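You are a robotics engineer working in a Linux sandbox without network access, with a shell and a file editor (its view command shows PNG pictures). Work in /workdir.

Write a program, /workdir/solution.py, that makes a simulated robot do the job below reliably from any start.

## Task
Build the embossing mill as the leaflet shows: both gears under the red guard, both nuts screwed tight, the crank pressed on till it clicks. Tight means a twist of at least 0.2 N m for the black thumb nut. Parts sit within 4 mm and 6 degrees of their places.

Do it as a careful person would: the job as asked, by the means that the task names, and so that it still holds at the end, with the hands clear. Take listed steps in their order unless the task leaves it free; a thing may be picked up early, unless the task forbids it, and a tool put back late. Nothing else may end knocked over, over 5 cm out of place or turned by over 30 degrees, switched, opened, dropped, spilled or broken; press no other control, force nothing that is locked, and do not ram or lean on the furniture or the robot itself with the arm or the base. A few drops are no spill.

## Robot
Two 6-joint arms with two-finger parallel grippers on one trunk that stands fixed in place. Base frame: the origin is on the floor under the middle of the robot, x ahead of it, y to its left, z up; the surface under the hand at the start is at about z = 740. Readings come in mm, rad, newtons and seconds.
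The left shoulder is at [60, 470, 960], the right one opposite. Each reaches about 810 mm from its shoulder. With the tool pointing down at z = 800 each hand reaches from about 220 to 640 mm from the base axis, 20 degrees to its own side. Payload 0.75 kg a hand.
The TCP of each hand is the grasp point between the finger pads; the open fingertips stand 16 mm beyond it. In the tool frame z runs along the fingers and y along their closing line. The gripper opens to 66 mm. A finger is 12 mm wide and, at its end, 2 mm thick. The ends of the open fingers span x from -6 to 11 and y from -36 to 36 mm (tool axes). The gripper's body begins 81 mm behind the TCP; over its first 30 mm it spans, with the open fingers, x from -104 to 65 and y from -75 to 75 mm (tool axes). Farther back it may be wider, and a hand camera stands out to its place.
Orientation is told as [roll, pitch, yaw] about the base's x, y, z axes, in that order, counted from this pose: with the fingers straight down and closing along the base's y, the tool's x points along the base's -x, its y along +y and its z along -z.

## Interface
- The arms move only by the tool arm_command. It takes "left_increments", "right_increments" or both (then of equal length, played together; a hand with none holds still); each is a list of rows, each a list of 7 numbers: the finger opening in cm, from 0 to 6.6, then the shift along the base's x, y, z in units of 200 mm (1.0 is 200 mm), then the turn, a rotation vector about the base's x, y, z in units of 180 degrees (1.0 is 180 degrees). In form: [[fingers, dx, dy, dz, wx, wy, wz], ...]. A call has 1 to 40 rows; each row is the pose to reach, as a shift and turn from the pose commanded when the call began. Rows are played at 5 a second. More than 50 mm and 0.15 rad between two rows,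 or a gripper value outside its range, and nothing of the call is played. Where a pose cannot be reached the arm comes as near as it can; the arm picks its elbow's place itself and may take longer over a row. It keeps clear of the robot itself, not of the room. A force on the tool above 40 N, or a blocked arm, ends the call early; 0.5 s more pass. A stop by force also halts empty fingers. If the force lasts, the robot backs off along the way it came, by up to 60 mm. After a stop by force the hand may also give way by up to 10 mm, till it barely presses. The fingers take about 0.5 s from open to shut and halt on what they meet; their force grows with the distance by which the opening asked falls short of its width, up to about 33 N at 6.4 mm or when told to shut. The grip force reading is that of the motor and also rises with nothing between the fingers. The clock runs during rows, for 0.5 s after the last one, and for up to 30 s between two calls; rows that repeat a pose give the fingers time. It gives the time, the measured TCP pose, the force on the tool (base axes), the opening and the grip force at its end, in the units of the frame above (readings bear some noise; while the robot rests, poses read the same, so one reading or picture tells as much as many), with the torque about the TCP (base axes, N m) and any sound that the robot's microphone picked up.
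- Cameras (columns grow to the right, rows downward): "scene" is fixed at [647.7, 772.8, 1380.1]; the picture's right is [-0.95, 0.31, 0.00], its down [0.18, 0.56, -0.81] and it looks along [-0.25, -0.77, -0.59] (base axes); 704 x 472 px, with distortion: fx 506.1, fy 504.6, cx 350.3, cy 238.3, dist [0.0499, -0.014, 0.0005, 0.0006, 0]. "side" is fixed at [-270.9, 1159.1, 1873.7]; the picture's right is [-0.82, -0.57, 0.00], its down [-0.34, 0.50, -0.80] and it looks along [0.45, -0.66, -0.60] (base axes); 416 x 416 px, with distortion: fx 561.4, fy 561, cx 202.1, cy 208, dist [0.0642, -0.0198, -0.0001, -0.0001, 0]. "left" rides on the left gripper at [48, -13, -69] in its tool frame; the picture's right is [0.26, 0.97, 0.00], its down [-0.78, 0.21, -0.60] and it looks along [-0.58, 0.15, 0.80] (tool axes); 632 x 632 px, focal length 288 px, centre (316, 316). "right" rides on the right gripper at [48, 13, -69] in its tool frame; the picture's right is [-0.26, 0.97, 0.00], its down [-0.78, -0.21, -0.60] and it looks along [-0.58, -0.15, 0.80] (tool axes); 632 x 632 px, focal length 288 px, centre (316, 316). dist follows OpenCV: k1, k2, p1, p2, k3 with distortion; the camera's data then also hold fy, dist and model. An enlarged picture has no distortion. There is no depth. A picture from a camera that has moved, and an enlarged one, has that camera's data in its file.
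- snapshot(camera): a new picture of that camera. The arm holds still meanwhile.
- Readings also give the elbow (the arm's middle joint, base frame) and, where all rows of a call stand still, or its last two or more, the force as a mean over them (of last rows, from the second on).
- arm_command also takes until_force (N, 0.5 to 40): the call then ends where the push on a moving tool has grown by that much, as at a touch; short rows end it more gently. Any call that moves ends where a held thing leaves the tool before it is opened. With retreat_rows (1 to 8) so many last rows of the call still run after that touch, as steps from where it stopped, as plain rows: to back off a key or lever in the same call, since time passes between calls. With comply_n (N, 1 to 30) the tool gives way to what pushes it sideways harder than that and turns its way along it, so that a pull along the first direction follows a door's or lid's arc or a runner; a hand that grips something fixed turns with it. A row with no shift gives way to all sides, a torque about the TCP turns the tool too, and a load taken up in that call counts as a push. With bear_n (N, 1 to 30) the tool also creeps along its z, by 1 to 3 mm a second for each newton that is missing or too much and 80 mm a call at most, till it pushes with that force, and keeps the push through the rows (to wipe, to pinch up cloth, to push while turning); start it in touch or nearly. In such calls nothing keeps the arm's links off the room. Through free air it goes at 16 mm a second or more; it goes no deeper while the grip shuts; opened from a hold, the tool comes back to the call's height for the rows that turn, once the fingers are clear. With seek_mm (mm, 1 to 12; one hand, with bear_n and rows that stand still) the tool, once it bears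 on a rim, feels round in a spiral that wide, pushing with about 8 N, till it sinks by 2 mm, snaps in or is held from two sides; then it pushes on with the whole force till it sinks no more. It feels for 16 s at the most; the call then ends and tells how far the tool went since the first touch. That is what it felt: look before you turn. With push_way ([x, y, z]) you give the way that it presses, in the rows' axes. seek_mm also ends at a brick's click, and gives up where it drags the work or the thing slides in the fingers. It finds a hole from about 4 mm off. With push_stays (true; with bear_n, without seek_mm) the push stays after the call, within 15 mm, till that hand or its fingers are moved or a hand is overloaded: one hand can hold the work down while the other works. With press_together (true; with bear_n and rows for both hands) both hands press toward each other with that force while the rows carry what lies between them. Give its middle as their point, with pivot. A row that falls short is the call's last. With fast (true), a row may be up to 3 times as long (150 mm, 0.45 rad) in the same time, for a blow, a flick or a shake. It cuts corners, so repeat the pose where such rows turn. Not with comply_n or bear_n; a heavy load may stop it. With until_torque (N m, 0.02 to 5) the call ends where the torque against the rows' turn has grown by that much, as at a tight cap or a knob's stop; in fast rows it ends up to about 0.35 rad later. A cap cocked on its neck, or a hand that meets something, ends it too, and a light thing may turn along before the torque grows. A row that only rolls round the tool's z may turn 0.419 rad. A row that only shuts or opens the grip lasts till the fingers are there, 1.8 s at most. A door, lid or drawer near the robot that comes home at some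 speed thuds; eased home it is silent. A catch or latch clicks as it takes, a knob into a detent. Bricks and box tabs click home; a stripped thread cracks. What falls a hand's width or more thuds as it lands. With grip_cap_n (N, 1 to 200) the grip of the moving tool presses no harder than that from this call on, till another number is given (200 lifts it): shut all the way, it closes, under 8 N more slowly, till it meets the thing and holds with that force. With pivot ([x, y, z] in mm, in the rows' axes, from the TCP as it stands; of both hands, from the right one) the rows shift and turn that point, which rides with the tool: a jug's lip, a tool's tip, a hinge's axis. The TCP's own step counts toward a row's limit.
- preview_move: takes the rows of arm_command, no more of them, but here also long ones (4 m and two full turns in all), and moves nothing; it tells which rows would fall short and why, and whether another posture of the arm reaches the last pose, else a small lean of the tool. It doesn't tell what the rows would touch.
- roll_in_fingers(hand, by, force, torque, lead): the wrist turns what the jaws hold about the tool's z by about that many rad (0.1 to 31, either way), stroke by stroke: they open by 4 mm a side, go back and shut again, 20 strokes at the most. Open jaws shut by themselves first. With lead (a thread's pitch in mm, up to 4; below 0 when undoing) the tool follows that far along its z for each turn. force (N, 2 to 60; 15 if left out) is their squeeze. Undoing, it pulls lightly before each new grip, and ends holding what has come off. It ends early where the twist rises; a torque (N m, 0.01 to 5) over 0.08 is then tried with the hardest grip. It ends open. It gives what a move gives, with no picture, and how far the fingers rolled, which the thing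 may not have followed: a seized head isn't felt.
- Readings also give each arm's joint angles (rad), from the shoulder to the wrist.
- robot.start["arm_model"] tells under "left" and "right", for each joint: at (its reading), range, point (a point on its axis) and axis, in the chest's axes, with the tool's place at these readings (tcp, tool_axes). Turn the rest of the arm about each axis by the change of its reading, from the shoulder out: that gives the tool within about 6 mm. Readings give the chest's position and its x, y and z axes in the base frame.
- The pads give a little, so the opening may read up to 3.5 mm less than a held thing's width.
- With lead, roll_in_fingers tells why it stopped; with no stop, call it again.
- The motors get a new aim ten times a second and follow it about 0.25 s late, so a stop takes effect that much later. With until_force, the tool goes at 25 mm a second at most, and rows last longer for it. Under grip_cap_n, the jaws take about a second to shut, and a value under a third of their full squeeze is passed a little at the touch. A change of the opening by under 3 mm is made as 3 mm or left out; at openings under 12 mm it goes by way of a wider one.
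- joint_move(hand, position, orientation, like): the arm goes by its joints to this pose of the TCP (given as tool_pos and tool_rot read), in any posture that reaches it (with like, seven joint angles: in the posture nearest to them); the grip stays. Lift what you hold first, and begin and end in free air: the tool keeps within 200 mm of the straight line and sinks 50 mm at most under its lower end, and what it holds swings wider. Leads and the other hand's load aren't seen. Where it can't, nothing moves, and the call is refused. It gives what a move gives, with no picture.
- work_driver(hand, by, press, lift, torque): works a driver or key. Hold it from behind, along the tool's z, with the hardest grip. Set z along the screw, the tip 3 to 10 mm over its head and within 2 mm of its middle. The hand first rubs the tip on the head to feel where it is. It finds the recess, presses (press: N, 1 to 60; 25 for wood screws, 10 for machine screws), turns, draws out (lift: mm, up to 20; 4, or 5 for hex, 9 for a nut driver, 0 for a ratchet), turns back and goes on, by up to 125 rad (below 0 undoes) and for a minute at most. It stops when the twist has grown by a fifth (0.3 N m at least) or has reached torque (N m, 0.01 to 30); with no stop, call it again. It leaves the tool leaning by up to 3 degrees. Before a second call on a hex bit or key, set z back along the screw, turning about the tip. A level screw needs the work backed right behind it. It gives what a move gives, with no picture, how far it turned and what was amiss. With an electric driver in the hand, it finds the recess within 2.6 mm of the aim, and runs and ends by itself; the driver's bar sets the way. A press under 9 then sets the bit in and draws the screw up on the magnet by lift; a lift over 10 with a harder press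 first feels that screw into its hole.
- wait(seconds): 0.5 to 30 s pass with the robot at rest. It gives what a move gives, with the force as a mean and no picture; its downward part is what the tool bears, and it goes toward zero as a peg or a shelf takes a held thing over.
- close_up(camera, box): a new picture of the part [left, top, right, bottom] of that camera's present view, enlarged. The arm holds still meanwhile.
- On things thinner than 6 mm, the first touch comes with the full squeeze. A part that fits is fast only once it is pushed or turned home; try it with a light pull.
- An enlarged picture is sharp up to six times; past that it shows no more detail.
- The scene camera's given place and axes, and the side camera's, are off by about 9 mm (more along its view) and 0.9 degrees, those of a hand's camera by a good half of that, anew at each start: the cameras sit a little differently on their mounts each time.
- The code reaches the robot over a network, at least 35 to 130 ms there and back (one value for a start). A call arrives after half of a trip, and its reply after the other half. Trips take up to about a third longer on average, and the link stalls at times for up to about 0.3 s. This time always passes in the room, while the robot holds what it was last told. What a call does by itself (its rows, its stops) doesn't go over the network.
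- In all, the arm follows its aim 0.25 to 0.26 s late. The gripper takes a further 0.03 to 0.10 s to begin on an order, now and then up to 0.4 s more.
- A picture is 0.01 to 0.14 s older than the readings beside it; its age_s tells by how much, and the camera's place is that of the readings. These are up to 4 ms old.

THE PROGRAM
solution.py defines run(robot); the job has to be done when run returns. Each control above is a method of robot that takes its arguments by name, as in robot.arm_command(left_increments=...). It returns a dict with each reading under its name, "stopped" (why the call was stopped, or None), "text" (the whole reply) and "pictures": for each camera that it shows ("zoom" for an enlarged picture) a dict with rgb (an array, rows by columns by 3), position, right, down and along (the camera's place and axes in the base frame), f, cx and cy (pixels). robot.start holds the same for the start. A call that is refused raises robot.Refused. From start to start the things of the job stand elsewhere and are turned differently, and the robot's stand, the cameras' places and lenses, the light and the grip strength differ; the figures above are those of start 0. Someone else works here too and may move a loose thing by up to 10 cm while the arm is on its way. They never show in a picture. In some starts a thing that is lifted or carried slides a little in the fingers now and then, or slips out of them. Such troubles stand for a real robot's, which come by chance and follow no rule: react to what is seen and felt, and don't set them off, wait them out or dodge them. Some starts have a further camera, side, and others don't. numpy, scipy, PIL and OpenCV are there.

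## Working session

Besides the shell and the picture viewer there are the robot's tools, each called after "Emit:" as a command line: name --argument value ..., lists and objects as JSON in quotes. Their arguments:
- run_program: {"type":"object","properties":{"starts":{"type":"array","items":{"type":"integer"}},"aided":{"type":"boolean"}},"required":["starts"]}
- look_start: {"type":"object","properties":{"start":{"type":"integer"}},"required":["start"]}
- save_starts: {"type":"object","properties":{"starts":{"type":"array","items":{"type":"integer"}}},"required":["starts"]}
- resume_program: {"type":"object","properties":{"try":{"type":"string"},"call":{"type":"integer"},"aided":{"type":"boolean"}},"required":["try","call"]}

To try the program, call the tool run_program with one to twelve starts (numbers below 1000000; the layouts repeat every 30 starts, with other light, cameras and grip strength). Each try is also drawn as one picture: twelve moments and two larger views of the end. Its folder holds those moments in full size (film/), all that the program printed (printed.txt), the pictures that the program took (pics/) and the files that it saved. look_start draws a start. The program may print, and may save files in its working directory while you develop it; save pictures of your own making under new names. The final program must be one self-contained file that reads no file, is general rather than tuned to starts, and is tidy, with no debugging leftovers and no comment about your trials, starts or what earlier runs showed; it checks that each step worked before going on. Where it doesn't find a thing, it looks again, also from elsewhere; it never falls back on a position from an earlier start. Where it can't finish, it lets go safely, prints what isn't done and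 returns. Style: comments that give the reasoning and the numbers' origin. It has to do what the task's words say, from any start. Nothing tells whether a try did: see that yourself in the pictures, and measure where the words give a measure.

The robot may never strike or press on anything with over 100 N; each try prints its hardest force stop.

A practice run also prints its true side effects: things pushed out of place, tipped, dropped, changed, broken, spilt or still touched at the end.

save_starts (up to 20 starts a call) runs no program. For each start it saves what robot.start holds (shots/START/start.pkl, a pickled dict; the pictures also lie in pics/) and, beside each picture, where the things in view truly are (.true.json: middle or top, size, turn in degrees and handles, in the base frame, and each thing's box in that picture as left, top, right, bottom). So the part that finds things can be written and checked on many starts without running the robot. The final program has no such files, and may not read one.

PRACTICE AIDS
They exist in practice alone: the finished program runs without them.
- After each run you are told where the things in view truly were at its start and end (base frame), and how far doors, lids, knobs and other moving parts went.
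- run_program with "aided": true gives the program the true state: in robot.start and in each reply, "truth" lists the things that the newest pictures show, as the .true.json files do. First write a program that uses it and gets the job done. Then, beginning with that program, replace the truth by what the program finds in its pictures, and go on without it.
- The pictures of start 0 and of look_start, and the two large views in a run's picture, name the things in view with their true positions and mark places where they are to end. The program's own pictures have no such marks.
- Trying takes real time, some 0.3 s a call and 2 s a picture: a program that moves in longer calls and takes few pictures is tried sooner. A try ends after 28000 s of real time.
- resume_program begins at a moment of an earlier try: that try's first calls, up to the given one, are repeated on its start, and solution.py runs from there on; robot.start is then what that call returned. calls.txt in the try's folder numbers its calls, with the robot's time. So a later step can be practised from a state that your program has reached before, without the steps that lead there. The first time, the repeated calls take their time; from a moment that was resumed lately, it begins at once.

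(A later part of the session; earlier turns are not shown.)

```bash
cd /workdir && cat src/l_hands.py
```

```text
# ----------------------------------------------------------------------------------------
# Getting about, looking, picking up and putting down.
# ----------------------------------------------------------------------------------------

EMPTY_GAP = 4.0     # shut fingers read less than this; the thinnest grip reads 6


class Hands:
    def __init__(self, robot):
        self.robot = robot
        self.arms = [Arm(robot, 'left'), Arm(robot, 'right')]
        self.calibration = Calibration(self.arms)
        self.base = Thing(SHAPES['base'], self.calibration.base(), KINDS['base'])
        self.things = []
        self.busy = None            # the arm that is not parked
        self.stalled = []           # steps in which pulls of the base were stopped of late
        self.chance = np.random.default_rng(1)

    def others(self, thing):
        return [other for other in self.things if other is not thing]

    def loose_parts(self):
        return [thing for thing in self.others(self.base) if thing.kind and thing.fitted is None]

    def fixed_things(self):
        return [thing for thing in self.things if thing not in self.loose_parts()]

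    def neighbours(self, thing, mm):
        """The loose parts that come this near to a thing, nearest first."""
        ground = Ground([thing])
        gaps = [(ground.room(other.corners()).min(), other) for other in self.loose_parts() if other is not thing]
        return [other for gap, other in sorted(gaps, key=lambda pair: pair[0]) if gap < mm]

    def hindrances(self, part):
        """The loose parts that are in the way of the grip that would be best without them."""
        loose, fixed = [other for other in self.loose_parts() if other is not part], self.fixed_things()
        costs = np.min([pick_costs(arm, part, fixed) for arm in self.arms], 0)
        T, width = grounded(part, fixed) @ part.kind.grips[costs.argmin()], part.kind.widths[costs.argmin()]
        return [other for other in loose if costs.min() < np.inf and best_opening(T, width, [other]) > best_opening(T, width, [])]

    def parking(self, arm):
        """High over its own side, out of the other arm's way."""
        return arm.inverse(pose((330, -400 * arm.sign, 1080), DOWN))

    def park(self):
        if self.busy:
            if self.busy.adrift:
                self.busy.rest()
            self.busy.swing(route(self.busy, self.parking(self.busy), self.things), fast=not self.busy.held)
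            self.busy = None

    def travel(self, arm, T):
        if self.busy is not arm:
            self.park()
            arm.jump(self.parking(arm))     # a stop of either hand resets both commands
        if arm.adrift:
            arm.rest()
        self.busy = arm
        goal = arm.solve(T)
        if np.isnan(goal).any():
            raise Setback('it is out of reach')
        stopped = arm.swing(route(arm, goal, self.things), fast=not arm.held)
        note('travel', change(arm.tool(), T)[:3], (arm.q - goal) * 1000, stopped or '')
        if stopped or abs(arm.q - goal).max() > 0.1:
            raise Setback('the arm was stopped on its way')
        arm.retrim(goal)

    # --- looking ---

    def viewpoint(self, point, distance, arms, earlier):
        """(arm, tool pose) for looking at a point, unlike the `earlier` poses. None if there is none."""
        options = []
        for arm in arms:
            heading = np.arctan2(*(point - arm.shoulder)[1::-1])
            for tilt, side, roll, far in itertools.product((0, 0.25, 0.5, 0.75), (-0.8, 0, 0.8), (-1.5, 0, 1.5), (1, 1.3, 1.7)):
                R = rot_z(heading + side) @ rot_y(-tilt) @ rot_z(roll) @ DOWN
                # Seen nearly along the tool's axis, a thing shows clear of the fingers.
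                way = R @ unit((-0.1, 0, 1))
                T = pose(point - way * distance * far - R @ arm.mount[:3, 3], R)
                cost = 3 * (far - 1) + 3 * abs(np.arccos(-way[2]) - 0.5) + 0.3 * abs(roll) + 0.5 * (arm is not self.busy)
                cost += sum(15 * max(R[:, 2] @ E[:3, 2] - 0.85, 0) + 2 * np.exp((R * E[:3, :3]).sum() - 3) for E in earlier)
                options.append((cost + 0.3 * self.chance.random() + 0.5 * strain(arm, T[None])[0], arm, T))
        for cost, arm, T in sorted(options, key=lambda option: option[0]):
            eye = apply(T, arm.mount[:3, 3])
            sight = np.linspace(eye, point + 60 * unit(eye - point), 30)
            if (cost < np.inf and hand_clearance(T, FULL_GAP, self.things) > 15
                    and clearance(sight, np.zeros(30), self.things) > 6):
                return arm, T
        return None

    def tour(self, point, distance, count, arms=None):
        """Takes a camera to different viewpoints of a point, and yields the arm at each."""
        earlier = []
        for _ in range(count):
            choice = self.viewpoint(point, distance, arms or self.arms, earlier)
            if choice:
                arm, T = choice
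                earlier.append(T)
                arm.opening = FULL_GAP
                self.travel(arm, T)
                yield arm

    def in_the_way(self, view, thing):
        if view.arm.held:
            view.arm.held.T = view.arm.tool(view.q) @ view.arm.hold
        return screens(view, thing, self.things)

    def place_mill(self):
        self.base.T = self.calibration.base()
        for thing in self.things:
            if thing.fitted is not None:
                thing.T = self.base.T @ thing.fitted

    def see_base(self, arm, least=0.42):
        view = close_view(arm, self.base.corners(), 20)
        fit = self.calibration.fit_base(view, self.in_the_way(view, self.base))
        note('base', round(fit.score, 2), fit.count, show=(view, self.base.shape, fit.T))
        if fit.score < least or fit.count < 40:
            return False
        surprise = self.calibration.surprise(view, fit)
        if surprise > 35:       # the base has moved, unless the fit is a poor one
            note('   SURPRISE', surprise, fit.score)
            if fit.score < 0.53:
                return False
            self.calibration.loosen(15, 8)
        self.calibration.learn(view, fit)
        self.place_mill()
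        return True

    def check_base(self, arm):
        if not self.see_base(arm):
            self.base.lost = True
            raise Setback('the base is not where it was')

    def sight(self, arm, thing, slide):
        """The best fit of a thing within `slide` mm of where it was."""
        view = close_view(arm, thing.corners(), slide + 8)
        cov = thing.cov + spread(0.4 * slide, 0.5 * slide)
        blockers = self.in_the_way(view, thing)
        fit = refine(thing.shape, thing.T, cov, view.camera(), view, blockers, slide)
        fit = other_way_up(thing, fit, view.camera(), view, blockers) or fit
        note('see', thing.kind.name, round(fit.score, 2), fit.count, change(thing.T, fit.T)[:3], change(thing.T, fit.T)[3:] / DEG, fit.T[:3, 3],
             show=(view, thing.shape, inv(view.camera()) @ fit.T))
        return fit

    def see(self, arm, thing, slide, least=None):
        """Looks at a thing that should be about where it was. Gives how far off it is, or None."""
        fit = self.sight(arm, thing, slide)
        if fit.score < (least or thing.kind.least) or fit.count * thing.shape.step < 2.5 * thing.shape.radius:
            return None
        moved = thing.kind.apart(thing.T, fit.T)
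        thing.T, thing.cov = fit.T, fit.cov
        return moved

    def see_held(self, arm, view=None):
        """Measures how the part sits in the fingers. It is sought ever farther from where it sat
        till it shows about as well as it did before. False if it isn't seen."""
        thing = arm.held
        if arm.gap < EMPTY_GAP:
            raise Setback('it slipped out of the fingers')
        view = view or close_view(arm, apply(arm.tool() @ arm.hold, thing.shape.corners), 12)
        # Between the fingers it can slide and swing, but hardly go sideways.
        pinch = carry(arm.hold[:3, 3] - (TIP_X, 0, TIP_Z - 2))
        best, blockers = None, self.in_the_way(view, thing)
        for slide, doubt, margin in ((0, 1, 0.0), (3, 1, 0.03), (10, 3, 0.08)):
            cov = pinch @ spread((2 * doubt, 0.4, 2 * doubt), (1.5, 5 * doubt, 1.5)) @ pinch.T
            fit = refine(thing.shape, arm.hold, cov, arm.mount, view, blockers, slide)
            # A jump has to fit clearly better, and not just by showing fewer edges.
            if not best or (fit.score > best.score + margin and (
                    best.score < thing.kind.least or fit.score * fit.count > (1 + 2 * margin) * best.score * best.count)):
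                best = fit
            if best.score > max(thing.kind.least + 0.05, arm.hold_score - 0.1):
                break
        note('held', round(best.score, 2), slide, change(arm.hold, best.T)[:3], change(arm.hold, best.T)[3:] / DEG, arm.gap,
             show=(view, thing.shape, inv(arm.mount) @ best.T))
        other = other_way_up(thing, best, arm.mount, view, blockers)
        if other:
            arm.hold, arm.hold_score, thing.origin = other.T, other.score, thing.origin @ thing.kind.flip
            raise Setback('it is the other way up')
        if best.score < thing.kind.least:
            return False
        arm.hold, arm.hold_score = best.T, best.score
        return True

    # --- gripping ---

    def approach(self, arm, thing, g):
        """Brings the open hand to a little before the grip."""
        others = self.others(thing)
        T = grounded(thing, others) @ thing.kind.grips[g]
        arm.opening = best_opening(T, thing.kind.widths[g], others)[1]
        for back in (75, 50, BACK_OFF):
            start = backed(T, back)
            if np.isfinite(strain(arm, start[None])[0]) and all(
                    hand_clearance(backed(T, b), arm.opening, others) > 3 for b in np.arange(back, BACK_OFF, -15)):
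                break
        self.travel(arm, start)

    def check_place(self, arm, thing, slide, limit):
        moved = self.see(arm, thing, slide)
        thing.lost = moved is None
        if thing.lost or moved > limit:
            raise Setback('it is not where it was')

    def close_on(self, arm, thing, g):
        width = thing.kind.widths[g]
        arm.settle(thing.T @ thing.kind.grips[g], 2.5)
        arm.grip(0)
        note('gap', arm.gap, width)
        if not width - 4.5 < arm.gap < width + 3.5:
            raise Setback('the fingers did not close on it')

    def pick(self, arm, thing, g):
        G, others = thing.kind.grips[g], self.others(thing)
        thing.failed.append((thing.T @ G)[:3, :3])      # till it has been let go where it should
        self.approach(arm, thing, g)
        self.check_place(arm, thing, 8, 18)
        for other in self.neighbours(thing, 35):
            self.see(arm, other, 5, other.kind.clear)
        cost, arm.opening = best_opening(grounded(thing, others) @ G, thing.kind.widths[g], others)
        if cost == np.inf or strain(arm, (thing.T @ G)[None])[0] == np.inf:
            raise Setback('there is no room for the fingers')
        arm.follow(arm.line(backed(thing.T @ G, 16)))
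        self.check_place(arm, thing, 3, 6)
        self.close_on(arm, thing, g)
        # Shutting centres the part and squares it to the fingers; the rest of the miss stays.
        miss = change(inv(G), inv(arm.tool()) @ thing.T)
        arm.held, arm.hold, arm.hold_score = thing, nudge(inv(G), miss * (1, 0, 1, 0, 1, 0)), 0.9
        thing.origin = thing.T
        in_mill = Ground([self.base]).room(thing.centre()) == 0
        lift = max(40, in_mill * (TABLE_Z + STUD_TOP + 10 - thing.corners()[:, 2].min()))
        arm.follow(arm.line(shifted(arm.tool(), UP * lift)))
        if not self.see_held(arm):
            raise Setback('it does not show in the fingers')

    def withdraw(self, arm, mm=45.0):
        """Draws the open hand back along its fingers, or as much of that as it can."""
        for way in (backed(arm.tool(), mm), shifted(arm.tool(), UP * mm)):
            path = arm.line(way)
            if (path[:, 2] > 0.35).all():
                return arm.follow(path, hold=0)
        return arm.swing([raised(arm.q, mm / 500)])

    def let_go(self, arm, spare=7.0):
        thing, arm.held = arm.held, None
        thing.T, thing.cov = arm.tool() @ arm.hold, spread(2, 4)
        arm.grip(min(arm.gap + spare, FULL_GAP))

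    def put_down(self, arm, place):
        thing = arm.held
        self.travel(arm, shifted(place, UP * 35) @ inv(arm.hold))
        self.see_held(arm)
        arm.follow(arm.line(shifted(place, UP * 8) @ inv(arm.hold)), hold=0)
        arm.follow(arm.line(shifted(place, -UP * 1.5) @ inv(arm.hold), 3.0))
        self.let_go(arm, 10)
        self.withdraw(arm)
        thing.failed = []
        self.check_place(arm, thing, 5, np.inf)

    def set_aside(self, arm, keep_free):
        """Puts down what the hand holds: on a free spot if that suits the grip, else where it was."""
        thing, others = arm.held, self.others(arm.held)
        places = lying_places(thing.kind, free_spots(self.arms, others + keep_free, thing.shape.radius))
        tools = np.reshape(places, (-1, 4, 4)) @ inv(arm.hold)
        costs = lifting(arm, tools)
        fitting = (places[k] for k in np.argsort(costs) if costs[k] < np.inf and hand_clearance(tools[k], arm.gap + 10, others) > 0)
        self.put_down(arm, next(fitting, thing.origin))

    def set_down(self, arm):
        """Lowers what the hand holds right where it is, for when there is no way to a better place."""
        path = arm.line(shifted(arm.tool(), UP * (TABLE_Z - arm.tool()[2, 3])), 3.0)
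        least = min(arm_clearance(arm, arm.q, self.things) - 1.5, -1)
        arm.follow(np.array([arm.q, *itertools.takewhile(lambda q: arm_clearance(arm, q, self.things) > least, path)]))
        arm.held.lost = True
        self.let_go(arm)
        self.withdraw(arm)

    def find_again(self, thing, slide):
        """Looks at a thing from a good viewpoint, or from two if need be."""
        thing.lost = all(self.see(arm, thing, slide) is None for arm in self.tour(thing.centre(), 240, 2))
        if thing.lost:
            raise Setback('it is not where it was')

    def shove(self, thing, shove):
        arm, before = shove.arm, thing.centre()
        self.find_again(thing, 8)
        if norm(thing.centre() - before) > 8:
            return
        start = shifted(shove.start, thing.centre() - before)
        self.travel(arm, shifted(start, UP * 45))
        arm.grip(0)
        arm.settle(shifted(start, UP * 6), 3)
        arm.resistance = UP * SHOVE_N
        arm.follow(arm.line(start, 3.0))
        note('pressed', change(start, arm.tool())[:3], arm.force)
        way, length = unit(shove.move), norm(shove.move)
        arm.resistance = SHOVE_N * (UP - 0.4 * way)
        # Fingers that have slid off the part would drag the mat along, so it is watched. They
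        # hide most of it, and it may turn under them.
        tips = apply(arm.tool(), (TIP_X, 0, TIP_Z))
        spot, stages = apply(inv(thing.T), tips), [0, *np.arange(15, length - 10, 35), length]
        for first, last in zip(stages, stages[1:]):
            stopped = arm.follow(arm.line(shifted(start, way * last), 4.0, shifted(start, way * first)))
            now = apply(arm.tool(), (TIP_X, 0, TIP_Z))
            thing.T, thing.cov = shifted(thing.T, (now - apply(thing.T, spot)) * (1, 1, 0)), spread((3, 3, 2), (3, 3, 6))
            fit = self.sight(arm, thing, 15)
            thing.T = fit.T if fit.score > thing.kind.least else thing.T
            behind = (now - apply(thing.T, spot))[:2] @ way[:2] > 9 or (fit.count > 25 and fit.score < thing.kind.least - 0.1)
            note('shoved', way * last, now - tips, arm.force, now - apply(thing.T, spot), behind)
            if stopped or behind or now[2] < tips[2] - 7:
                thing.balked += [way] if first < 20 else []
                break
        arm.resistance = np.zeros(3)
        arm.follow(arm.line(shifted(arm.tool(), UP * 45)))
        thing.cov = spread((5, 5, 2), (3, 3, 8))
        self.find_again(thing, 15)

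    # --- sliding the base ---

    def pull(self, pin, step, count):
        """Makes one pull, or as much of it as a hand can follow. False if none can begin it."""
        kind, others = self.base.kind, self.others(self.base)
        near = np.flatnonzero(abs(apply_each(kind.grips, (TIP_X, 0, TIP_Z))[:, 0] - pin[0]) < 5)
        pins = apply_each(kind.grips[near], (TIP_X, 0, TIP_Z))[:, :2]
        places = [np.tile(self.calibration.place, (len(near), 1))]
        for _ in range(count):
            places.append(dragged(places[-1], pins, step))
        tools = np.array([[self.calibration.base(p) for p in row] for row in places]) @ kind.grips[near]
        options = []
        for arm in self.arms:
            costs = strain(arm, tools) + 2 * (1.3 - np.nan_to_num(arm.solve(tools)[..., 2])).clip(0, None)
            costs[0] += strain(arm, lifted(tools[0], -50 * tools[0, :, :3, 2]))
            costs[1:][abs(np.diff(arm.solve(tools)[..., 5], axis=0)) > 1] = np.inf
            costs = np.maximum.accumulate(costs)
            # Pushing away from the shoulder meets the most friction in the joints.
            costs += max(unit(step) @ unit(tools[0, 0, :2, 3] - arm.shoulder[:2]), 0) + 0.4 * arm.stalls
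            for k, n in enumerate(np.isfinite(costs).sum(0) - 1):
                if n >= min(count, 3):
                    options.append((costs[n, k] + kind.costs[near[k]] + 0.4 * (count - n), arm, k, n))
        for _, arm, k, n in sorted(options, key=lambda option: option[0]):
            if min(hand_clearance(T, 60, others) for T in tools[:n + 1:2, k]) > 4:
                break
        else:
            return False
        g = near[k]
        note('pull', arm.name, pin, step, count, n, kind.widths[g], np.arccos(-tools[0, k, 2, 2]) / DEG)
        arm.opening = min(kind.widths[g] + 16, FULL_GAP)
        start = next(T for T in (backed(tools[0, k], mm) for mm in (85, 70, 50)) if np.isfinite(strain(arm, T[None])[0]))
        self.travel(arm, start)
        self.check_base(arm)
        arm.follow(arm.line(backed(self.base.T @ kind.grips[g], 10)), hold=0)
        self.close_on(arm, self.base, g)
        for first in range(0, n, 5):
            places = [self.calibration.place]
            for _ in range(int(min(5, n - first) * norm(step) / DRAG_ROW_MM)):
                places.append(dragged(places[-1], pins[k], unit(step) * DRAG_ROW_MM))
            path = arm.solve(np.array([self.calibration.base(p) for p in places[1:]]) @ kind.grips[g])
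            if np.isnan(path).any() or abs(path[:, 5] - arm.q[5]).max() > 1:
                break
            # On the way out the shoulder's friction reads as an upward force, which lifting cancels.
            lift = 5 + 4 * unit(step) @ unit(arm.tool()[:2, 3] - arm.shoulder[:2])
            arm.resistance = -np.r_[DRAG_N * unit(step), lift]
            stopped = arm.follow(path, hold=1, ease=4)
            T = arm.tool() @ inv(kind.grips[g])
            note('  pulled', change(arm.tool(), arm.tool(path[-1]))[:3], arm.force, arm.gap, places[-1] * (1, 1, 1 / DEG), stopped or '')
            self.calibration.place = np.r_[T[:2, 3], places[-1][2] + wrap(np.arctan2(T[1, 0], T[0, 0]) - places[-1][2])]
            self.calibration.loosen(*((10, 8) if stopped else (4, 4)))
            self.place_mill()
            arm.stalls += bool(stopped)
            self.stalled = self.stalled + [step] if stopped else self.stalled[1:]
            if not self.see_base(arm) or stopped or arm.gap < kind.widths[g] - 4:
                break
            note('    crept', change(arm.tool(), self.base.T @ kind.grips[g])[:3])
            if norm(change(arm.tool(), self.base.T @ kind.grips[g])[:3]) > 6:       # the fingers creep off the post
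                break
        arm.resistance = np.zeros(3)
        arm.follow([arm.q], hold=0)
        arm.grip(min(kind.widths[g] + 16, FULL_GAP))
        self.withdraw(arm, 80)
        self.calibration.loosen(2, 2)
        self.check_base(arm)
        return True
```

```bash
cd /workdir && python3 dev/mont.py 3 420 runs/038_start223/fit/{208,210,215}.jpg && grep -E "see nut|FOUND|^      nut|PLAN nut|SETBACK" runs/038_start223/log.txt | cut -c1-160 | head -70; cat dev/mont.py
```

```text
91 FOUND 
      nut [468.7 332.6 758.3] up [-0.0  0.0 10.0] [70.5 70.2] 
      nut [603.3 346.4 758.0] up [-0.0  0.0 10.0] [66.7 70.8] 
192 see nut 0.25 177 [ 2.3 -0.1  1.5] [ 1.9 -0.2 -0.8] [605.6 346.3 759.5] #36
198 SETBACK it slipped out of the fingers  @fill>bring>pick>see_held
211 FOUND 
246 see nut 0.6 150 [ 1.1  0.1 -1.6] [-0.3  0.1  1.5] [469.9 332.6 756.7] #62
443 PLAN nut 0.86 left True [469.9 332.6 756.7] [ 44.0  18.0 114.3] 
447 see nut 0.54 174 [ 0.5  0.2 -0.5] [ 0.1  0.1 -0.6] [470.4 332.8 756.2] #186
450 see nut 0.47 174 [-0.3  0.0 -0.2] [-0.4  0.5  0.4] [470.1 332.8 756.0] #188
467 see nut 0.57 176 [ 0.1 -0.3 -0.1] [-0.4  0.4 -0.1] [337.8 -15.6 859.8] #198
473 see nut 0.62 176 [ 0.2 -0.3  0.1] [-0.7  0.3 -0.3] [337.9 -15.6 859.1] #199
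478 see nut 0.59 175 [ 0.1 -0.5 -0.2] [-0.4  0.1  0.0] [337.9 -15.8 858.0] #200
484 see nut 0.6 176 [ 0.2 -0.5  0.5] [-0.6  0.5 -0.4] [337.9 -15.8 857.7] #201
490 see nut 0.59 176 [ 0.2 -0.3  0.0] [-0.5  0.3 -0.4] [337.9 -15.6 856.9] #202
496 see nut 0.57 175 [ 0.1 -0.4 -0.3] [-0.5  0.3 -0.2] [337.9 -15.7 855.7] #203
502 see nut 0.6 176 [ 0.3 -0.3  0.2] [-0.6  0.3 -0.3] [338.1 -15.5 855.1] #204
509 see nut 0.58 176 [-0.4 -0.1  0.1] [-0.1  0.6 -0.6] [337.4 -15.4 854.8] #205
527 see nut 0.54 173 [-0.3  0.2  1.1] [ 1.1 -0.1 -0.3] [337.4 -15.2 855.4] #207
527 PLAN nut 0.14 left True [603.3 346.4 758.0] [-44.0 -18.0 114.3] 
529 see nut 0.14 174 [ 2.7 -4.8  1.2] [-0.6  1.0 -0.6] [605.9 341.5 759.1] #208
529 SETBACK it is not where it was  @fill>bring>pick>check_place
643 FOUND 
      nut [661.5 299.8 763.1] up [-8.4 -3.1 -4.6] [60.9 53.8] 
648 see nut 0.11 140 [1.8 7.6 3.9] [-0.1 -0.4 -0.6] [663.3 307.4 766.9] #210
661 PLAN nut 8.48 left False [661.5 299.8 763.1] [460.0 450.0 752.7] 
663 see nut 0.33 144 [-0.5 -0.3 -0.2] [-0.6 -6.0  0.5] [661.1 299.5 762.8] #215
663 SETBACK it is not where it was  @fill>bring>pick>check_place
763 FOUND 
841 FOUND 
      nut [611.0 337.8 759.1] up [-8.0 -4.7  3.7] [58.7] 
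841 SETBACK the part was not found  @fill
843 PLAN nut 6.18 left False [611.0 337.8 759.1] [330.0 450.0 747.0] 
847 see nut 0.16 169 [-3.4  5.3  2.7] [-2.6  0.6 -3.5] [607.6 343.1 761.8] #216
847 SETBACK it is not where it was  @fill>bring>pick>check_place
936 FOUND 
      nut [361.0  34.3 783.4] up [-9.5 -2.0 -2.3] [55.8] 
936 PLAN nut 7.41 left False [361.0  34.3 783.4] [330.0 450.0 752.7] 
940 see nut 0.16 197 [10.3  4.4 -3.2] [-0.7  7.7  0.6] [371.4  38.7 780.2] #217
940 SETBACK it is not where it was  @fill>bring>pick>check_place
1034 FOUND 
      nut [611.1 337.7 759.4] up [-8.0 -4.7  3.7] [58.1] 
1034 PLAN nut 6.07 left False [611.1 337.7 759.4] [330.0 450.0 747.0] 
1038 see nut 0.15 169 [-3.5  5.3  2.5] [-2.1  0.9 -3.9] [607.6 342.9 761.9] #218
1038 SETBACK it is not where it was  @fill>bring>pick>check_place
1135 FOUND 
1219 FOUND 
1219 SETBACK the part was not found  @fill
1307 FOUND 
1307 SETBACK the part was not found  @fill
1390 FOUND 
1390 SETBACK the part was not found  @fill
1481 FOUND 
1481 SETBACK the part was not found  @fill
1563 FOUND 
      nut [611.1 338.3 759.5] up [-8.0 -4.8  3.6] [58.8] 
1563 SETBACK the part was not found  @fill
1565 PLAN nut 6.06 left False [611.1 338.3 759.5] [330.0 450.0 747.0] 
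1569 see nut 0.14 166 [-3.4  4.9  1.5] [-1.8  1.6 -4.1] [607.7 343.1 761.0] #219
1569 SETBACK it is not where it was  @fill>bring>pick>check_place
1669 FOUND 
      nut [610.6 338.4 761.0] up [-8.0 -4.7  3.7] [58.4] 
1669 PLAN nut 5.7 left False [610.6 338.4 761.0] [330.0 450.0 747.0] 
1673 see nut 0.16 170 [-3.4  4.4  0.6] [-2.1  1.1 -3.5] [607.2 342.8 761.5] #220
1673 SETBACK it is not where it was  @fill>bring>pick>check_place
1776 FOUND 
1860 FOUND 
      nut [611.0 336.0 754.2] up [-9.3  0.4  3.7] [58.1] 
1860 SETBACK the part was not found  @fill
1866 SETBACK it is not where it was  @fill>bring>pick>check_place
import cv2,numpy as np,sys,glob
def mont(ims,cols,size,out='/tmp/a.png',labels=None):
    o=[]
    for k,i in enumerate(ims):
        if isinstance(i,str): lab=i.split('/')[-1][:-4]; i=cv2.imread(i)
        else: lab=str(k)
        if labels: lab=labels[k]
        s=size/max(i.shape[:2]); i=cv2.resize(i,None,fx=s,fy=s,interpolation=cv2.INTER_AREA)
        i=cv2.copyMakeBorder(i,0,size-i.shape[0],0,size-i.shape[1],0); cv2.putText(i,lab,(3,15),0,.5,(0,255,255),1); o.append(i)
    while len(o)%cols: o.append(np.zeros_like(o[0]))
    cv2.imwrite(out,np.vstack([np.hstack(o[k:k+cols]) for k in range(0,len(o),cols)]))
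if __name__=='__main__': mont(sys.argv[3:],int(sys.argv[1]),int(sys.argv[2]))
```

View /tmp/a.png

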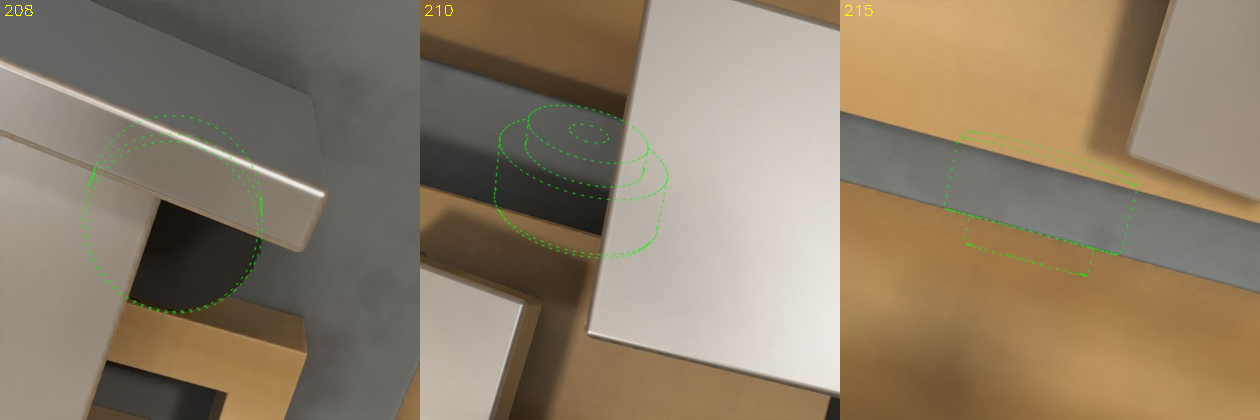

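```bash
cd /workdir && cat src/k_survey.py src/j_topview.py src/j_seeing.py
```

```text
# ----------------------------------------------------------------------------------------
# Finding the parts. Each patch of a fitting colour is enlarged and searched for the part's
# edges, and each pose found is tried on the pictures from the other lookouts.
# ----------------------------------------------------------------------------------------

# In the order of search: what may hide others, or is unmistakable, comes first.
COLOURS = {'guard': 'red', 'plate': 'green', 'brass': 'gold', 'steel': 'grey', 'table': 'grey', 'crank': 'grey',
           'white': 'light', 'spacer': 'dark', 'nut': 'dark', 'bronze': 'gold'}


class Spot:
    """A patch in a top view, the kinds that it has yet to be searched for, and an enlarged picture."""

    def __init__(self, top, points, kinds, view):
        self.top, self.points, self.kinds, self.view = top, points, kinds, view
        self.untried = list(kinds)


class Finding(Thing):
    def __init__(self, kind, T, cov, odds):
        super().__init__(kind.shape, T, kind, cov)
        self.odds, self.evidence, self.scores = odds, 0.0, []

    def sure(self):
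        return sum(score > self.kind.clear + 0.08 for score in self.scores) >= 2


class Survey:
    def __init__(self, known, wanted):
        """`wanted` gives for each name how many such parts are missing from `known`."""
        self.known, self.wanted = [thing for thing in known if thing.kind], wanted
        self.tops, self.spots, self.findings = [], [], []
        self.visited = []           # where puzzle() has sent the camera
        self.leaflet = [thing for thing in known if not thing.kind and thing.shape.high[2] > 100]

    def open_kinds(self):
        names = [finding.kind.name for finding in self.result(sure=True)]
        return [KINDS[name] for name in COLOURS if names.count(name) < self.wanted.get(name, 0)]

    def explained(self, spot, things):
        return at_cells(morph(spot.top.cover(things + self.leaflet), cv2.MORPH_DILATE, 8), spot.points).mean() > 0.55

    def add(self, view):
        """Takes a whole picture in, and enlarges what is new in it."""
        top, wanted, zooms = TopView(view), self.open_kinds(), []
        self.tops.append(top)
        self.find_leaflet()
        solid = self.known + self.result(sure=True)
        for colour in dict.fromkeys(COLOURS[kind.name] for kind in wanted):
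            # A part may also have fallen on the base.
            cover = top.cover(self.leaflet + [thing for thing in solid if colour == 'green' or thing.kind.name != 'base'])
            for patch in patches(top.masks[colour] & ~morph(cover | top.leaflet, cv2.MORPH_DILATE, 10), 110):
                points = GROUND_POINTS[patch]
                length = max(cv2.minAreaRect(points[:, :2].astype(np.float32))[1])
                kinds = [kind for kind in wanted if COLOURS[kind.name] == colour and 0.65 < length / kind.shape.radius < 4.5]
                if kinds:
                    rim = circle(max(max(kind.shape.radius for kind in kinds) * 1.3, length / 2) + 10, sides=8)
                    rim = points.mean(0) + np.insert(rim, 2, 0, 1)
                    fitting = [zoom for zoom in zooms if zoom.shows(rim) == 1]
                    zooms += [] if fitting else [close_view(view.arm, rim, 5)]
                    self.spots.append(Spot(top, points, kinds, (fitting or zooms)[-1]))
        sure = self.result(sure=True)
        for finding in self.findings:
            if not any(overlap(finding, other) for other in sure):
                self.test(finding, top)

    def test(self, finding, top):
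        """Refines a pose by a lookout's best picture of it, and adds up what speaks for it."""
        def shown(view):
            return view.shows(finding.corners()) * (1 + 1e-5 * view.f)

        view = max((spot.view for spot in self.spots if spot.top is top), key=shown, default=None)
        cells = top.cover([finding]) & top.seen
        if view is None or shown(view) < 0.6 or cells.sum() < 20:
            return
        solid = self.known + [other for other in self.result(sure=True) if not overlap(finding, other)]
        # From one lookout to the next, the arm's calibration is off by about 1.5 mm.
        fit = refine(finding.shape, finding.T, finding.cov + spread(1.5, 0.5), view.camera(), view,
                     screens(view, finding, solid), reach_mm=3.0)
        colour = top.masks[COLOURS[finding.kind.name]][cells].mean()
        if fit.score > max(finding.kind.least, 0.42) and colour > 0.2 and fit.count * finding.shape.step > 3 * finding.shape.radius:
            finding.T, finding.cov = fit.T, fit.cov
            finding.evidence += finding.odds * evidence(finding.shape, fit) * (1 - top.bare[cells].mean()) ** 2
            finding.scores.append(fit.score)

    def examine(self, spot, kind):
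        at = spot.points.mean(0) - 4 * UP
        deck = at + (spot.top.eye - at) * (TABLE_Z + DECK_Z - at[2]) / (spot.top.eye[2] - at[2])
        if at_cells(ground_mask(thing.corners() for thing in self.known if thing.kind.name == 'base'), deck):
            at = deck
        blockers = screens(spot.view, Thing(kind.shape, pose(at - kind.shape.middle)), self.known + self.result(sure=True))
        reach = max(8 + 0.5 * kind.shape.radius, np.ptp(spot.points, axis=0).max() / 2 - kind.shape.radius / 2)
        for odds, T, cov in find(kind, spot.view, at, reach, blockers):
            finding = Finding(kind, gear_first(T, spot.view) if kind.name in ('steel', 'brass') else T, cov, odds)
            for top in sorted(self.tops, key=lambda top: top is not spot.top):
                self.test(finding, top)
            if max(finding.scores, default=0) > kind.clear:
                self.findings.append(finding)

    def identify(self):
        """Searches the spots, largest first, till each kind is found in full."""
        for kind in self.open_kinds():
            for spot in sorted((spot for spot in self.spots if kind in spot.untried), key=lambda spot: -len(spot.points)):
                if kind in self.open_kinds() and not self.explained(spot, self.result(sure=True)):
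                    spot.untried.remove(kind)
                    self.examine(spot, kind)
                    for other in self.spots:
                        other.view.forget()

    def result(self, sure=False):
        """The best findings, no two in one place and no more of a kind than are missing."""
        chosen = []
        for finding in sorted(self.findings, key=lambda finding: -finding.evidence):
            if (sum(other.kind is finding.kind for other in chosen) < self.wanted[finding.kind.name]
                    and not any(overlap(finding, other) for other in chosen + self.known)):
                chosen.append(finding)
        return [finding for finding in chosen if finding.sure() or not sure]

    def puzzle(self):
        """The point that most deserves a closer look, or None."""
        found, wanted = self.result(), self.open_kinds()
        spots = [spot for spot in self.spots if set(spot.kinds) & set(wanted) and not self.explained(spot, found)]
        points = ([finding.centre() for finding in found if not finding.sure()]
                  + [spot.points.mean(0) for spot in sorted(spots, key=lambda spot: -len(spot.points))])
        for point in points:
            if all(norm(point - other) > 50 for other in self.visited):
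                self.visited.append(point)
                return tuple(point)
        return None

    def votes(self, colour, things=()):
        return sum(1.0 * (top.masks[colour] & ~top.cover(things) & ~top.leaflet) for top in self.tops)

    def find_leaflet(self):
        """It is a card that leans back by 32 degrees; only its foot shows where it truly is."""
        sheets = patches(sum(1.0 * top.leaflet for top in self.tops) > self.votes('wood'), 2500)
        if sheets:
            sheet = max(sheets, key=np.sum)
            nearest = np.where(sheet, GROUND_POINTS[..., 0], np.inf).min(0)
            foot = sheet & (abs(GROUND_POINTS[..., 0] - np.median(nearest[nearest < np.inf]) - 8) < 16)
            self.leaflet = [slab(foot, TABLE_Z + 260, np.tan(30 * DEG))]

    def fixtures(self, things):
        """Boxes round the mats, the wooden holder and the leaflet."""
        mat, wood = self.votes('mat', things), self.votes('wood', things)
        mats = [slab(patch, MAT_Z) for patch in patches(morph(mat > wood, cv2.MORPH_OPEN, 14), 9000)]
        inside = morph(ground_mask(thing.corners() for thing in mats), cv2.MORPH_ERODE, 10)
        holders = [slab(patch, HOLDER_Z) for patch in patches(morph(inside & (wood > mat), cv2.MORPH_OPEN, 14), 1500)]
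        return mats + holders + self.leaflet


def overlap(a, b):
    """Whether two things would take up the same room."""
    small, large = sorted((a, b), key=lambda thing: thing.shape.radius)
    if norm(a.centre() - b.centre()) > a.shape.radius + b.shape.radius:
        return False
    return (large.shape.distance(apply(inv(large.T) @ small.T, small.shape.skin)) < 1.5).mean() > 0.2
# ----------------------------------------------------------------------------------------
# The table from above: a whole picture, laid flat on it, tells by colour where things stand.
# Colours are taken in logarithms and against the wood's own, which cancels light and camera.
# ----------------------------------------------------------------------------------------

WORK_AREA = (GROUND_POINTS[..., 0] > 205) & (GROUND_POINTS[..., 0] < BACK_X) & (abs(GROUND_POINTS[..., 1] + 30) < 560)


def morph(mask, operation, mm):
    size = int(mm / CELL) | 1
    return cv2.morphologyEx(mask.astype(np.uint8), operation, cv2.getStructuringElement(cv2.MORPH_ELLIPSE, (size, size))) > 0


def patches(mask, least_area):
    """The connected parts of a mask that have at least so many square mm."""
    count, labels, stats, _ = cv2.connectedComponentsWithStats(mask.astype(np.uint8))
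    return [labels == k for k in range(1, count) if stats[k, cv2.CC_STAT_AREA] * CELL ** 2 >= least_area]


def slab(patch, top, lean=0.0):
    """The smallest box round a patch, from the table up to `top`, leaning away from the robot."""
    points = GROUND_POINTS[patch][:, :2].astype(np.float32)
    middle, size, degrees = cv2.minAreaRect(points)
    foot = np.insert(cv2.boxPoints(((0, 0), np.add(size, CELL), degrees)), 2, 0, 1)
    shape = Shape([Solid(foot, foot + (top - TABLE_Z) * np.array([lean, 0, 1]))], (), 20.0)
    return Thing(shape, pose((*middle, TABLE_Z)))


class TopView:
    """`seen` marks the cells that the picture shows well, `masks` those of each colour."""

    def __init__(self, view):
        camera = view.camera()
        self.eye = camera[:3, 3]
        P = apply(inv(camera), GROUND_POINTS)
        uv = view.project(P)
        seen = WORK_AREA & view.holds(uv, 2) & (P[..., 2] > 0) & (unit(self.eye - GROUND_POINTS)[..., 2] > np.cos(55 * DEG))
        for shape, place, _ in view.fingers():
            back = inv(place)
            seen[seen] = ~shape.hides(apply(back, P[seen]), back[:3, 3], 2.0)
        image = cv2.GaussianBlur(view.rgb.astype(np.float32), (0, 0), 0.6)
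        log = np.log(cv2.remap(image, uv.astype(np.float32), None, cv2.INTER_LINEAR) + 4)
        warmth = log[..., 0] - log[..., 2]
        log -= np.median(log[seen & (warmth > np.percentile(warmth[seen], 80) - 0.12)], 0)
        bright, red, blue = log[..., 1], log[..., 0] - log[..., 1], log[..., 2] - log[..., 1]

        def around(values):
            return cv2.medianBlur((values * seen * 60 + 128).clip(0, 255).astype(np.uint8), 35) / 60 - 128 / 60

        # Measured (red, blue): wood (0, 0), mat (-0.25, 0.39), black, white and steel (-0.18, 0.34),
        # bronze (0.1, -0.35), brass (0, -0.2), the guard (0.85, 0.2), green paint (-0.53, 0.3).
        neutral = (blue > 0.2) & (red > -0.36) & (red < 0)
        grey = neutral & ((red > -0.205) | (bright < around(bright) - 0.33) | (bright > 0.17))
        # On a mat, glinting bronze is no yellower than wood, but it is smaller than the wooden holder.
        warm = seen & (blue < around(blue) - 0.3)
        for patch in patches(warm, 900):
            warm &= ~patch
        masks = {'red': red > 0.42, 'green': red < -0.35, 'gold': ((blue < -0.14) | warm) & (red < 0.42), 'grey': grey,
                 'dark': grey & (bright < -0.1), 'light': grey & (bright > 0.12), 'mat': neutral & ~grey,
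                 'wood': (abs(red) < 0.1) & (abs(blue) < 0.14)}
        self.seen = seen
        self.masks = {colour: morph(morph(mask & seen, cv2.MORPH_CLOSE, 6), cv2.MORPH_OPEN, 6) for colour, mask in masks.items()}
        self.bare = (self.masks['wood'] | self.masks['mat']) & ~self.masks['gold']
        # The leaflet is the one light patch beyond the parts that is wider than any of them.
        sheet = morph(self.masks['grey'] & (GROUND_POINTS[..., 0] > 640), cv2.MORPH_CLOSE, 30)
        sheet = cv2.morphologyEx(sheet.astype(np.uint8), cv2.MORPH_OPEN, np.ones((5, int(140 / CELL) | 1)))
        self.leaflet = ground_mask(GROUND_POINTS[patch] for patch in patches(sheet, 2500))

    def flatten(self, P):
        """Where points above the table show on it."""
        return self.eye + (P - self.eye) * (MAT_Z - self.eye[2]) / np.minimum(P[..., 2:] - self.eye[2], -20)

    def cover(self, things):
        """The cells that these things hide."""
        return ground_mask(self.flatten(apply(thing.T, solid.corners)) for thing in things for solid in thing.shape.solids)

    def base_middle(self, others):
        """The base is the largest green patch. None if there is none."""
        green = self.masks['green'] & ~self.leaflet & ~self.cover(others)
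        share = cv2.GaussianBlur(green.astype(np.float32), (0, 0), 50 / CELL)
        cell = np.unravel_index(share.argmax(), share.shape)
        if share[cell] < 0.32:      # the top plate, with a quarter of the base's area, gives 0.28
            return None
        return GROUND_POINTS[cell] + (self.eye - GROUND_POINTS[cell]) * 20 / (self.eye[2] - MAT_Z)
# ----------------------------------------------------------------------------------------
# Finding a part's pose in the hand cameras' pictures.
# ----------------------------------------------------------------------------------------

SCATTER = np.random.default_rng(0).standard_normal((30, 6))


def screens(view, target, things):
    """The fingers, the stand and the other things that may hide some of `target`, in the camera's frame."""
    back = inv(view.camera())
    aim = apply(back, target.centre())
    found = view.fingers() + [(STAND, back, 3.0)]
    for thing in things:
        at = apply(back, thing.centre())
        nearest = aim * np.clip(at @ aim / (aim @ aim), 0, 1)
        if thing is not target and norm(at - nearest) < thing.shape.radius + target.shape.radius:
            found.append((thing.shape, back @ thing.T, 0.3))
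    return found


def refine(shape, T, cov, camera, view, blockers, slide=0.0, reach_mm=2.0):
    """Improves a pose and its covariance by one picture, taken from `camera` in the same frame.

    With `slide` the shape is also sought that many mm to the sides, turned as `cov` allows.
    Gives the fit, with its pose in that frame and the covariance as `cov`.
    """
    back = inv(camera)
    R = turned(back[:3, :3])
    prior, cov = back @ T, R @ cov @ R.T
    held = np.linalg.inv(cov)
    starts = [prior]
    if slide:
        guesses = [prior] + [nudge(prior, d) for d in SCATTER @ np.linalg.cholesky(cov).T]
        starts += [S for _, S in search(shape, guesses, view, slide, blockers, keep=4)]

    def merit(fit):
        d = change(prior, fit.T)
        return fit.score - 0.002 * d @ held @ d

    fit = max((fit_edges(shape, S, view, prior, cov, blockers, reach_mm) for S in starts), key=merit)
    # Highlights and shadows make false edges close to the true ones, so a poor fit is shaken.
    for d in SCATTER[:12] @ np.linalg.cholesky(cov).T / 2:
        if slide and 0.25 < fit.score < 0.62:
            fit = max(fit, fit_edges(shape, nudge(fit.T, d), view, prior, cov, blockers, 1.2), key=merit)
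    fit.T, fit.cov = camera @ fit.T, R.T @ np.linalg.inv(held + fit.info) @ R
    return fit


def other_way_up(thing, fit, camera, view, blockers):
    """A fit of the part turned end for end, once that has explained more of its recent pictures."""
    kind = thing.kind
    if kind.flip is not None:
        other = refine(kind.shape, fit.T @ kind.flip, spread(1, 1), camera, view, blockers)
        if max(fit.score, other.score) > kind.clear:
            thing.sureness = min(thing.sureness + np.log((evidence(kind.shape, fit) + 20) / (evidence(kind.shape, other) + 20)), 0.8)
            note('  flip', kind.name, round(fit.score, 2), fit.count, round(other.score, 2), other.count, thing.sureness)
            if thing.sureness < -0.1:
                thing.sureness *= -1
                return other
    return None


def lying_poses(kind, down, lean):
    """The part lying that way down at every heading that differs, and tipped by `lean` degrees
    to every side, as when it rests on a mat's edge."""
    same = sum(R @ down @ down > 0.99 for R in kind.turns)
    count = 1 if same > 2 else (24 if kind.shape.radius < 35 or lean else 48) // same
    sides = spins(UP, 4 + lean // 4) if lean else [np.eye(3)]
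    return [pose(R=rot_exp(side[0] * lean * DEG)) @ kind.resting(down, 2 * np.pi * k / count / same)
            for k in range(count) for side in sides]


def find(kind, view, at, reach_mm, blockers):
    """Seeks a part in each of its ways of lying, with its middle near the ray through `at`, a
    point of the face on which it lies. Gives (odds, pose, cov) for the few likeliest."""
    camera, shape = view.camera(), kind.shape
    ray, R = unit(at - camera[:3, 3]), turned(camera[:3, :3])
    found = []
    for (rank, down), lean in itertools.product(enumerate(kind.rests), kind.leans):
        guesses = []
        for T in lying_poses(kind, down, lean):
            middle = apply(T, shape.middle)
            height = middle[2] - apply(T, shape.corners)[:, 2].min()
            guesses.append(inv(camera) @ shifted(T, at + ray * height / ray[2] - middle))
        # Parts mostly lie level and the usual way up; a roller's cradle lifts it by 6 mm more.
        odds = (1.0 if rank == 0 else 0.9) * (0.85 if lean else 1.0)
        cov = spread((4, 4, 5), (7, 7, 7) if lean else (1.5, 1.5, 4))
        for _, S in search(shape, guesses, view, reach_mm, blockers, keep=3):
            fit = fit_edges(shape, S, view, S, R.T @ cov @ R, blockers, 2.5)
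            after = R @ np.linalg.inv(R.T @ np.linalg.inv(cov) @ R + fit.info) @ R.T
            found.append((odds * evidence(shape, fit), odds, camera @ fit.T, after))
    kept = []
    for merit, odds, T, cov in sorted(found, key=lambda result: -result[0]):
        if merit > 0 and all(kind.apart(T, other) > 2.5 for _, other, _ in kept):
            kept.append((odds, T, cov))
    return kept[:4]


def gear_first(T, view):
    """A roller's edges hardly tell its ends apart, but the gear's teeth make the picture busy."""
    ring = np.vstack([np.insert(circle(r, sides=40), 0, x, 1) for r in (12, 14, 16) for x in (-65, -63, -61)])
    image = view.level(1)[..., 1]
    slope = np.hypot(cv2.Scharr(image, -1, 1, 0), cv2.Scharr(image, -1, 0, 1))
    ways, busy = [T, T @ pose(R=rot_z(np.pi))], []
    for way in ways:
        P = apply(inv(view.camera()) @ way, ring)
        keep = view.holds(view.project(P), 1)
        for shape, place, grow in view.fingers():
            keep &= ~shape.hides(apply(inv(place), P), inv(place)[:3, 3], grow)
        u, v = view.project(P[keep]).round().astype(int).T
        # An end that doesn't show counts as halfway between a gear (1 to 2) and a mat (0.2 to 0.5).
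        busy.append(np.median(slope[v, u]) if keep.mean() > 0.3 else 0.7)
    return ways[int(busy[1] > 1.5 * busy[0])]


def evidence(shape, fit):
    """About how many mm of edge a fit explains beyond what chance gives."""
    return max(fit.score - 0.35, 0) * fit.count * shape.step
```

```bash
cd /workdir && awk '$1>=186 && $1<=236' runs/038_start223/log.txt | grep -v SURVEY | cut -c1-200 | head -60; grep -A16 -m1 FOUND runs/038_start223/log.txt | grep -E "table|bronze"; python3 dev/mont.py 4 360 runs/038_start223/fit/0{35,36,37,38,39,40,41,42}.jpg;  awk '$1>=1880 && $1<=2100' runs/038_start223/log.txt | grep -E "PLAN|SETBACK|FOUND|^   .*up" | cut -c1-160
```

```text
189 base 0.69 522 #34
189 PLACE [318.3  28.2 -88.0] 12.54 
189 CHECKPOINT dragged 324.8 cpu 123 MB 241 
189 PLAN bronze 0.23 left True [559.7 376.1 754.3] [44.0  0.0 42.4] 
189    NARROW 1.21 [14.912830352783203, 20.0] 
190 travel [ -4.8  -0.7 -11.5] [ -1.7 -15.9 -13.2  -2.2   7.2  -3.3]  
191   flip bronze 0.62 215 0.62 169 0.17 
191 see bronze 0.62 215 [ 0.0 -1.3  0.7] [-0.5  1.2 -0.7] [559.7 374.7 755.0] #35
192 see nut 0.25 177 [ 2.3 -0.1  1.5] [ 1.9 -0.2 -0.8] [605.6 346.3 759.5] #36
194   flip bronze 0.67 206 0.64 175 0.39 
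194 see bronze 0.67 206 [0.1 0.6 0.5] [-0.1 -1.6  0.8] [559.8 375.3 755.4] #37
195 settle [2.0 0.2 3.8] [-0.0 -0.2  0.0] [ 1.0  4.5  6.3  1.0 -6.3 -1.1]  
196 settle [-0.1 -0.0  0.8] [-0.1  0.2 -0.2] [ 1.0 -0.5  4.3 -2.0 -8.3  4.9]  
197 gap 20.2 20.8 
198     SAID arm_command stopped in row 6 (left hand): the held thing left the tool; the commanded pose is now the measured one 
198 SETBACK it slipped out of the fingers  @fill>bring>pick>see_held
202 travel [-0.8  0.4  0.3] [-0.3  1.9 -1.5 -0.1 -2.8  4.0]  
206 travel [ 1.0 -0.4  3.5] [ 0.1  6.8 -0.2 -2.5  4.6 -2.8]  
211 FOUND 
211 PLAN bronze 0.24 left True [558.4 397.8 752.4] [44.0  0.0 42.4] 
212 travel [ 0.7 -0.5  1.5] [-0.3  1.7  2.3 -1.7 -1.3  2.7]  
213   flip bronze 0.67 167 0.61 132 0.34 
213 see bronze 0.67 167 [-0.1  0.4  0.9] [ 0.4 -0.9  0.1] [558.3 398.2 753.3] #38
215   flip bronze 0.64 184 0.58 150 0.68 
215 see bronze 0.64 184 [-0.1 -0.7 -0.5] [-0.1  0.3 -0.2] [558.3 397.5 752.7] #39
216 settle [ 0.8 -0.0  1.4] [ 0.0 -0.1  0.0] [-0.2  2.0  1.9  1.0 -1.2 -1.1]  
217 gap 20.0 20.8 
219 held 0.6 10 [-1.1 -0.0  0.4] [0.2 0.6 0.3] 20.0 #40
219   flip bronze 0.6 186 0.59 152 0.8 
220 travel [1.4 0.1 1.1] [ 2.2 -0.6  4.8  0.5 -3.4 -1.0]  
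221 held 0.63 0 [ 0.2 -0.1 -0.3] [-0.5  0.3 -0.4] 20.0 #41
221   flip bronze 0.63 190 0.61 154 0.8 
222 base 0.7 530 #42
222 room 0.09 3.65 
224 held 0.65 0 [ 0.1 -0.1 -0.1] [-0.2  0.2  0.1] 20.0 #43
224   flip bronze 0.65 186 0.62 153 0.8 
224 local 0.65 88 [0.5 0.3 2.0] #44
224   HOVER [0.5 1.2 0.0] over entry 1.03 left 64.93 [ 0.4 -0.2 -0.2] [ 2.2 -7.0 -1.7] 
226 held 0.63 0 [-0.1 -0.0  0.1] [ 0.2 -0.2  0.1] 20.0 #45
226   flip bronze 0.63 190 0.61 157 0.8 
226 local 0.6 102 [ 0.2 -0.1  0.4] #46
226   HOVER [-0.0 -0.4  0.0] over entry 5.19 left 69.09 [-0.5  0.1 -0.0] [ 0.3 -3.1 -0.5] 
228 held 0.7 0 [ 0.2  0.0 -0.2] [-0.1  0.4 -0.1] 20.0 #47
228   flip bronze 0.7 182 0.68 149 0.8 
228 local 0.64 95 [0.7 0.4 1.0] #48
228   DOWN [0.9 0.6 0.0] over entry -2.64 left 61.26 [ 0.6 -0.3  0.4] [  3.4 -12.4   5.8] 
230 held 0.65 0 [-0.1  0.0  0.1] [ 0.3 -0.1  0.1] 20.0 #49
230   flip bronze 0.65 188 0.62 153 0.8 
230 local 0.59 103 [0.5 0.2 1.2] #50
230   HOVER [-0.6  1.6  0.0] over entry 2.12 left 66.02 [-0.3  0.3 -0.0] [ 3.0 -8.2 -0.5] 
232 held 0.66 0 [-0.1  0.0  0.1] [-0.1 -0.3 -0.2] 20.0 #51
232   flip bronze 0.66 190 0.65 154 0.8 
232 local 0.6 102 [0.5 0.4 2.2] #52
232   HOVER [-0.7 -0.7  0.0] over entry 1.36 left 65.26 [-0.5  0.0  0.2] [-2.8  8.2 -4.6] 
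234 held 0.67 0 [ 0.1 -0.0 -0.2] [0.0 0.4 0.1] 20.0 #53
234   flip bronze 0.67 181 0.66 146 0.8 
234 local 0.66 95 [0.3 0.3 1.0] #54
234   DOWN [0.7 0.4 0.0] over entry -2.82 left 61.08 [ 0.6 -0.2 -0.1] [ 0.5 -4.4  1.4] 
235     SAID arm_command the left tool went since the first touch: [-0.8, 1.4, -52.4] 
      table [534.2 290.6 772.5] up [ 0.0  0.1 10.0] [69.3 60.9 65.8] 
      table [668.4 270.0 774.4] up [ 0.1  0.1 10.0] [65.4 65.9] 
      bronze [559.7 376.1 754.3] up [-0.0  0.1 10.0] [77.3 72.5] 
      bronze [461.4 285.9 754.3] up [-0.0 -0.0 10.0] [71.1 75.2] 
1890 PLAN nut 4.1 left False [611.0 336.0 754.2] [340.0 210.0 747.0] 
1892 SETBACK it is not where it was  @fill>bring>pick>check_place
1981 FOUND 
1981 PLAN nut 0.26 left True [605.5 339.6 756.5] [-44.0 -18.0 114.3] 
2064 PLAN guard 7.55 left False [631.1 116.5 753.5] [294.3 191.1 749.4] 
2079 PLAN guard 3.69 left True [341.4 209.1 748.6] [-66.3   0.0   4.8] 
```

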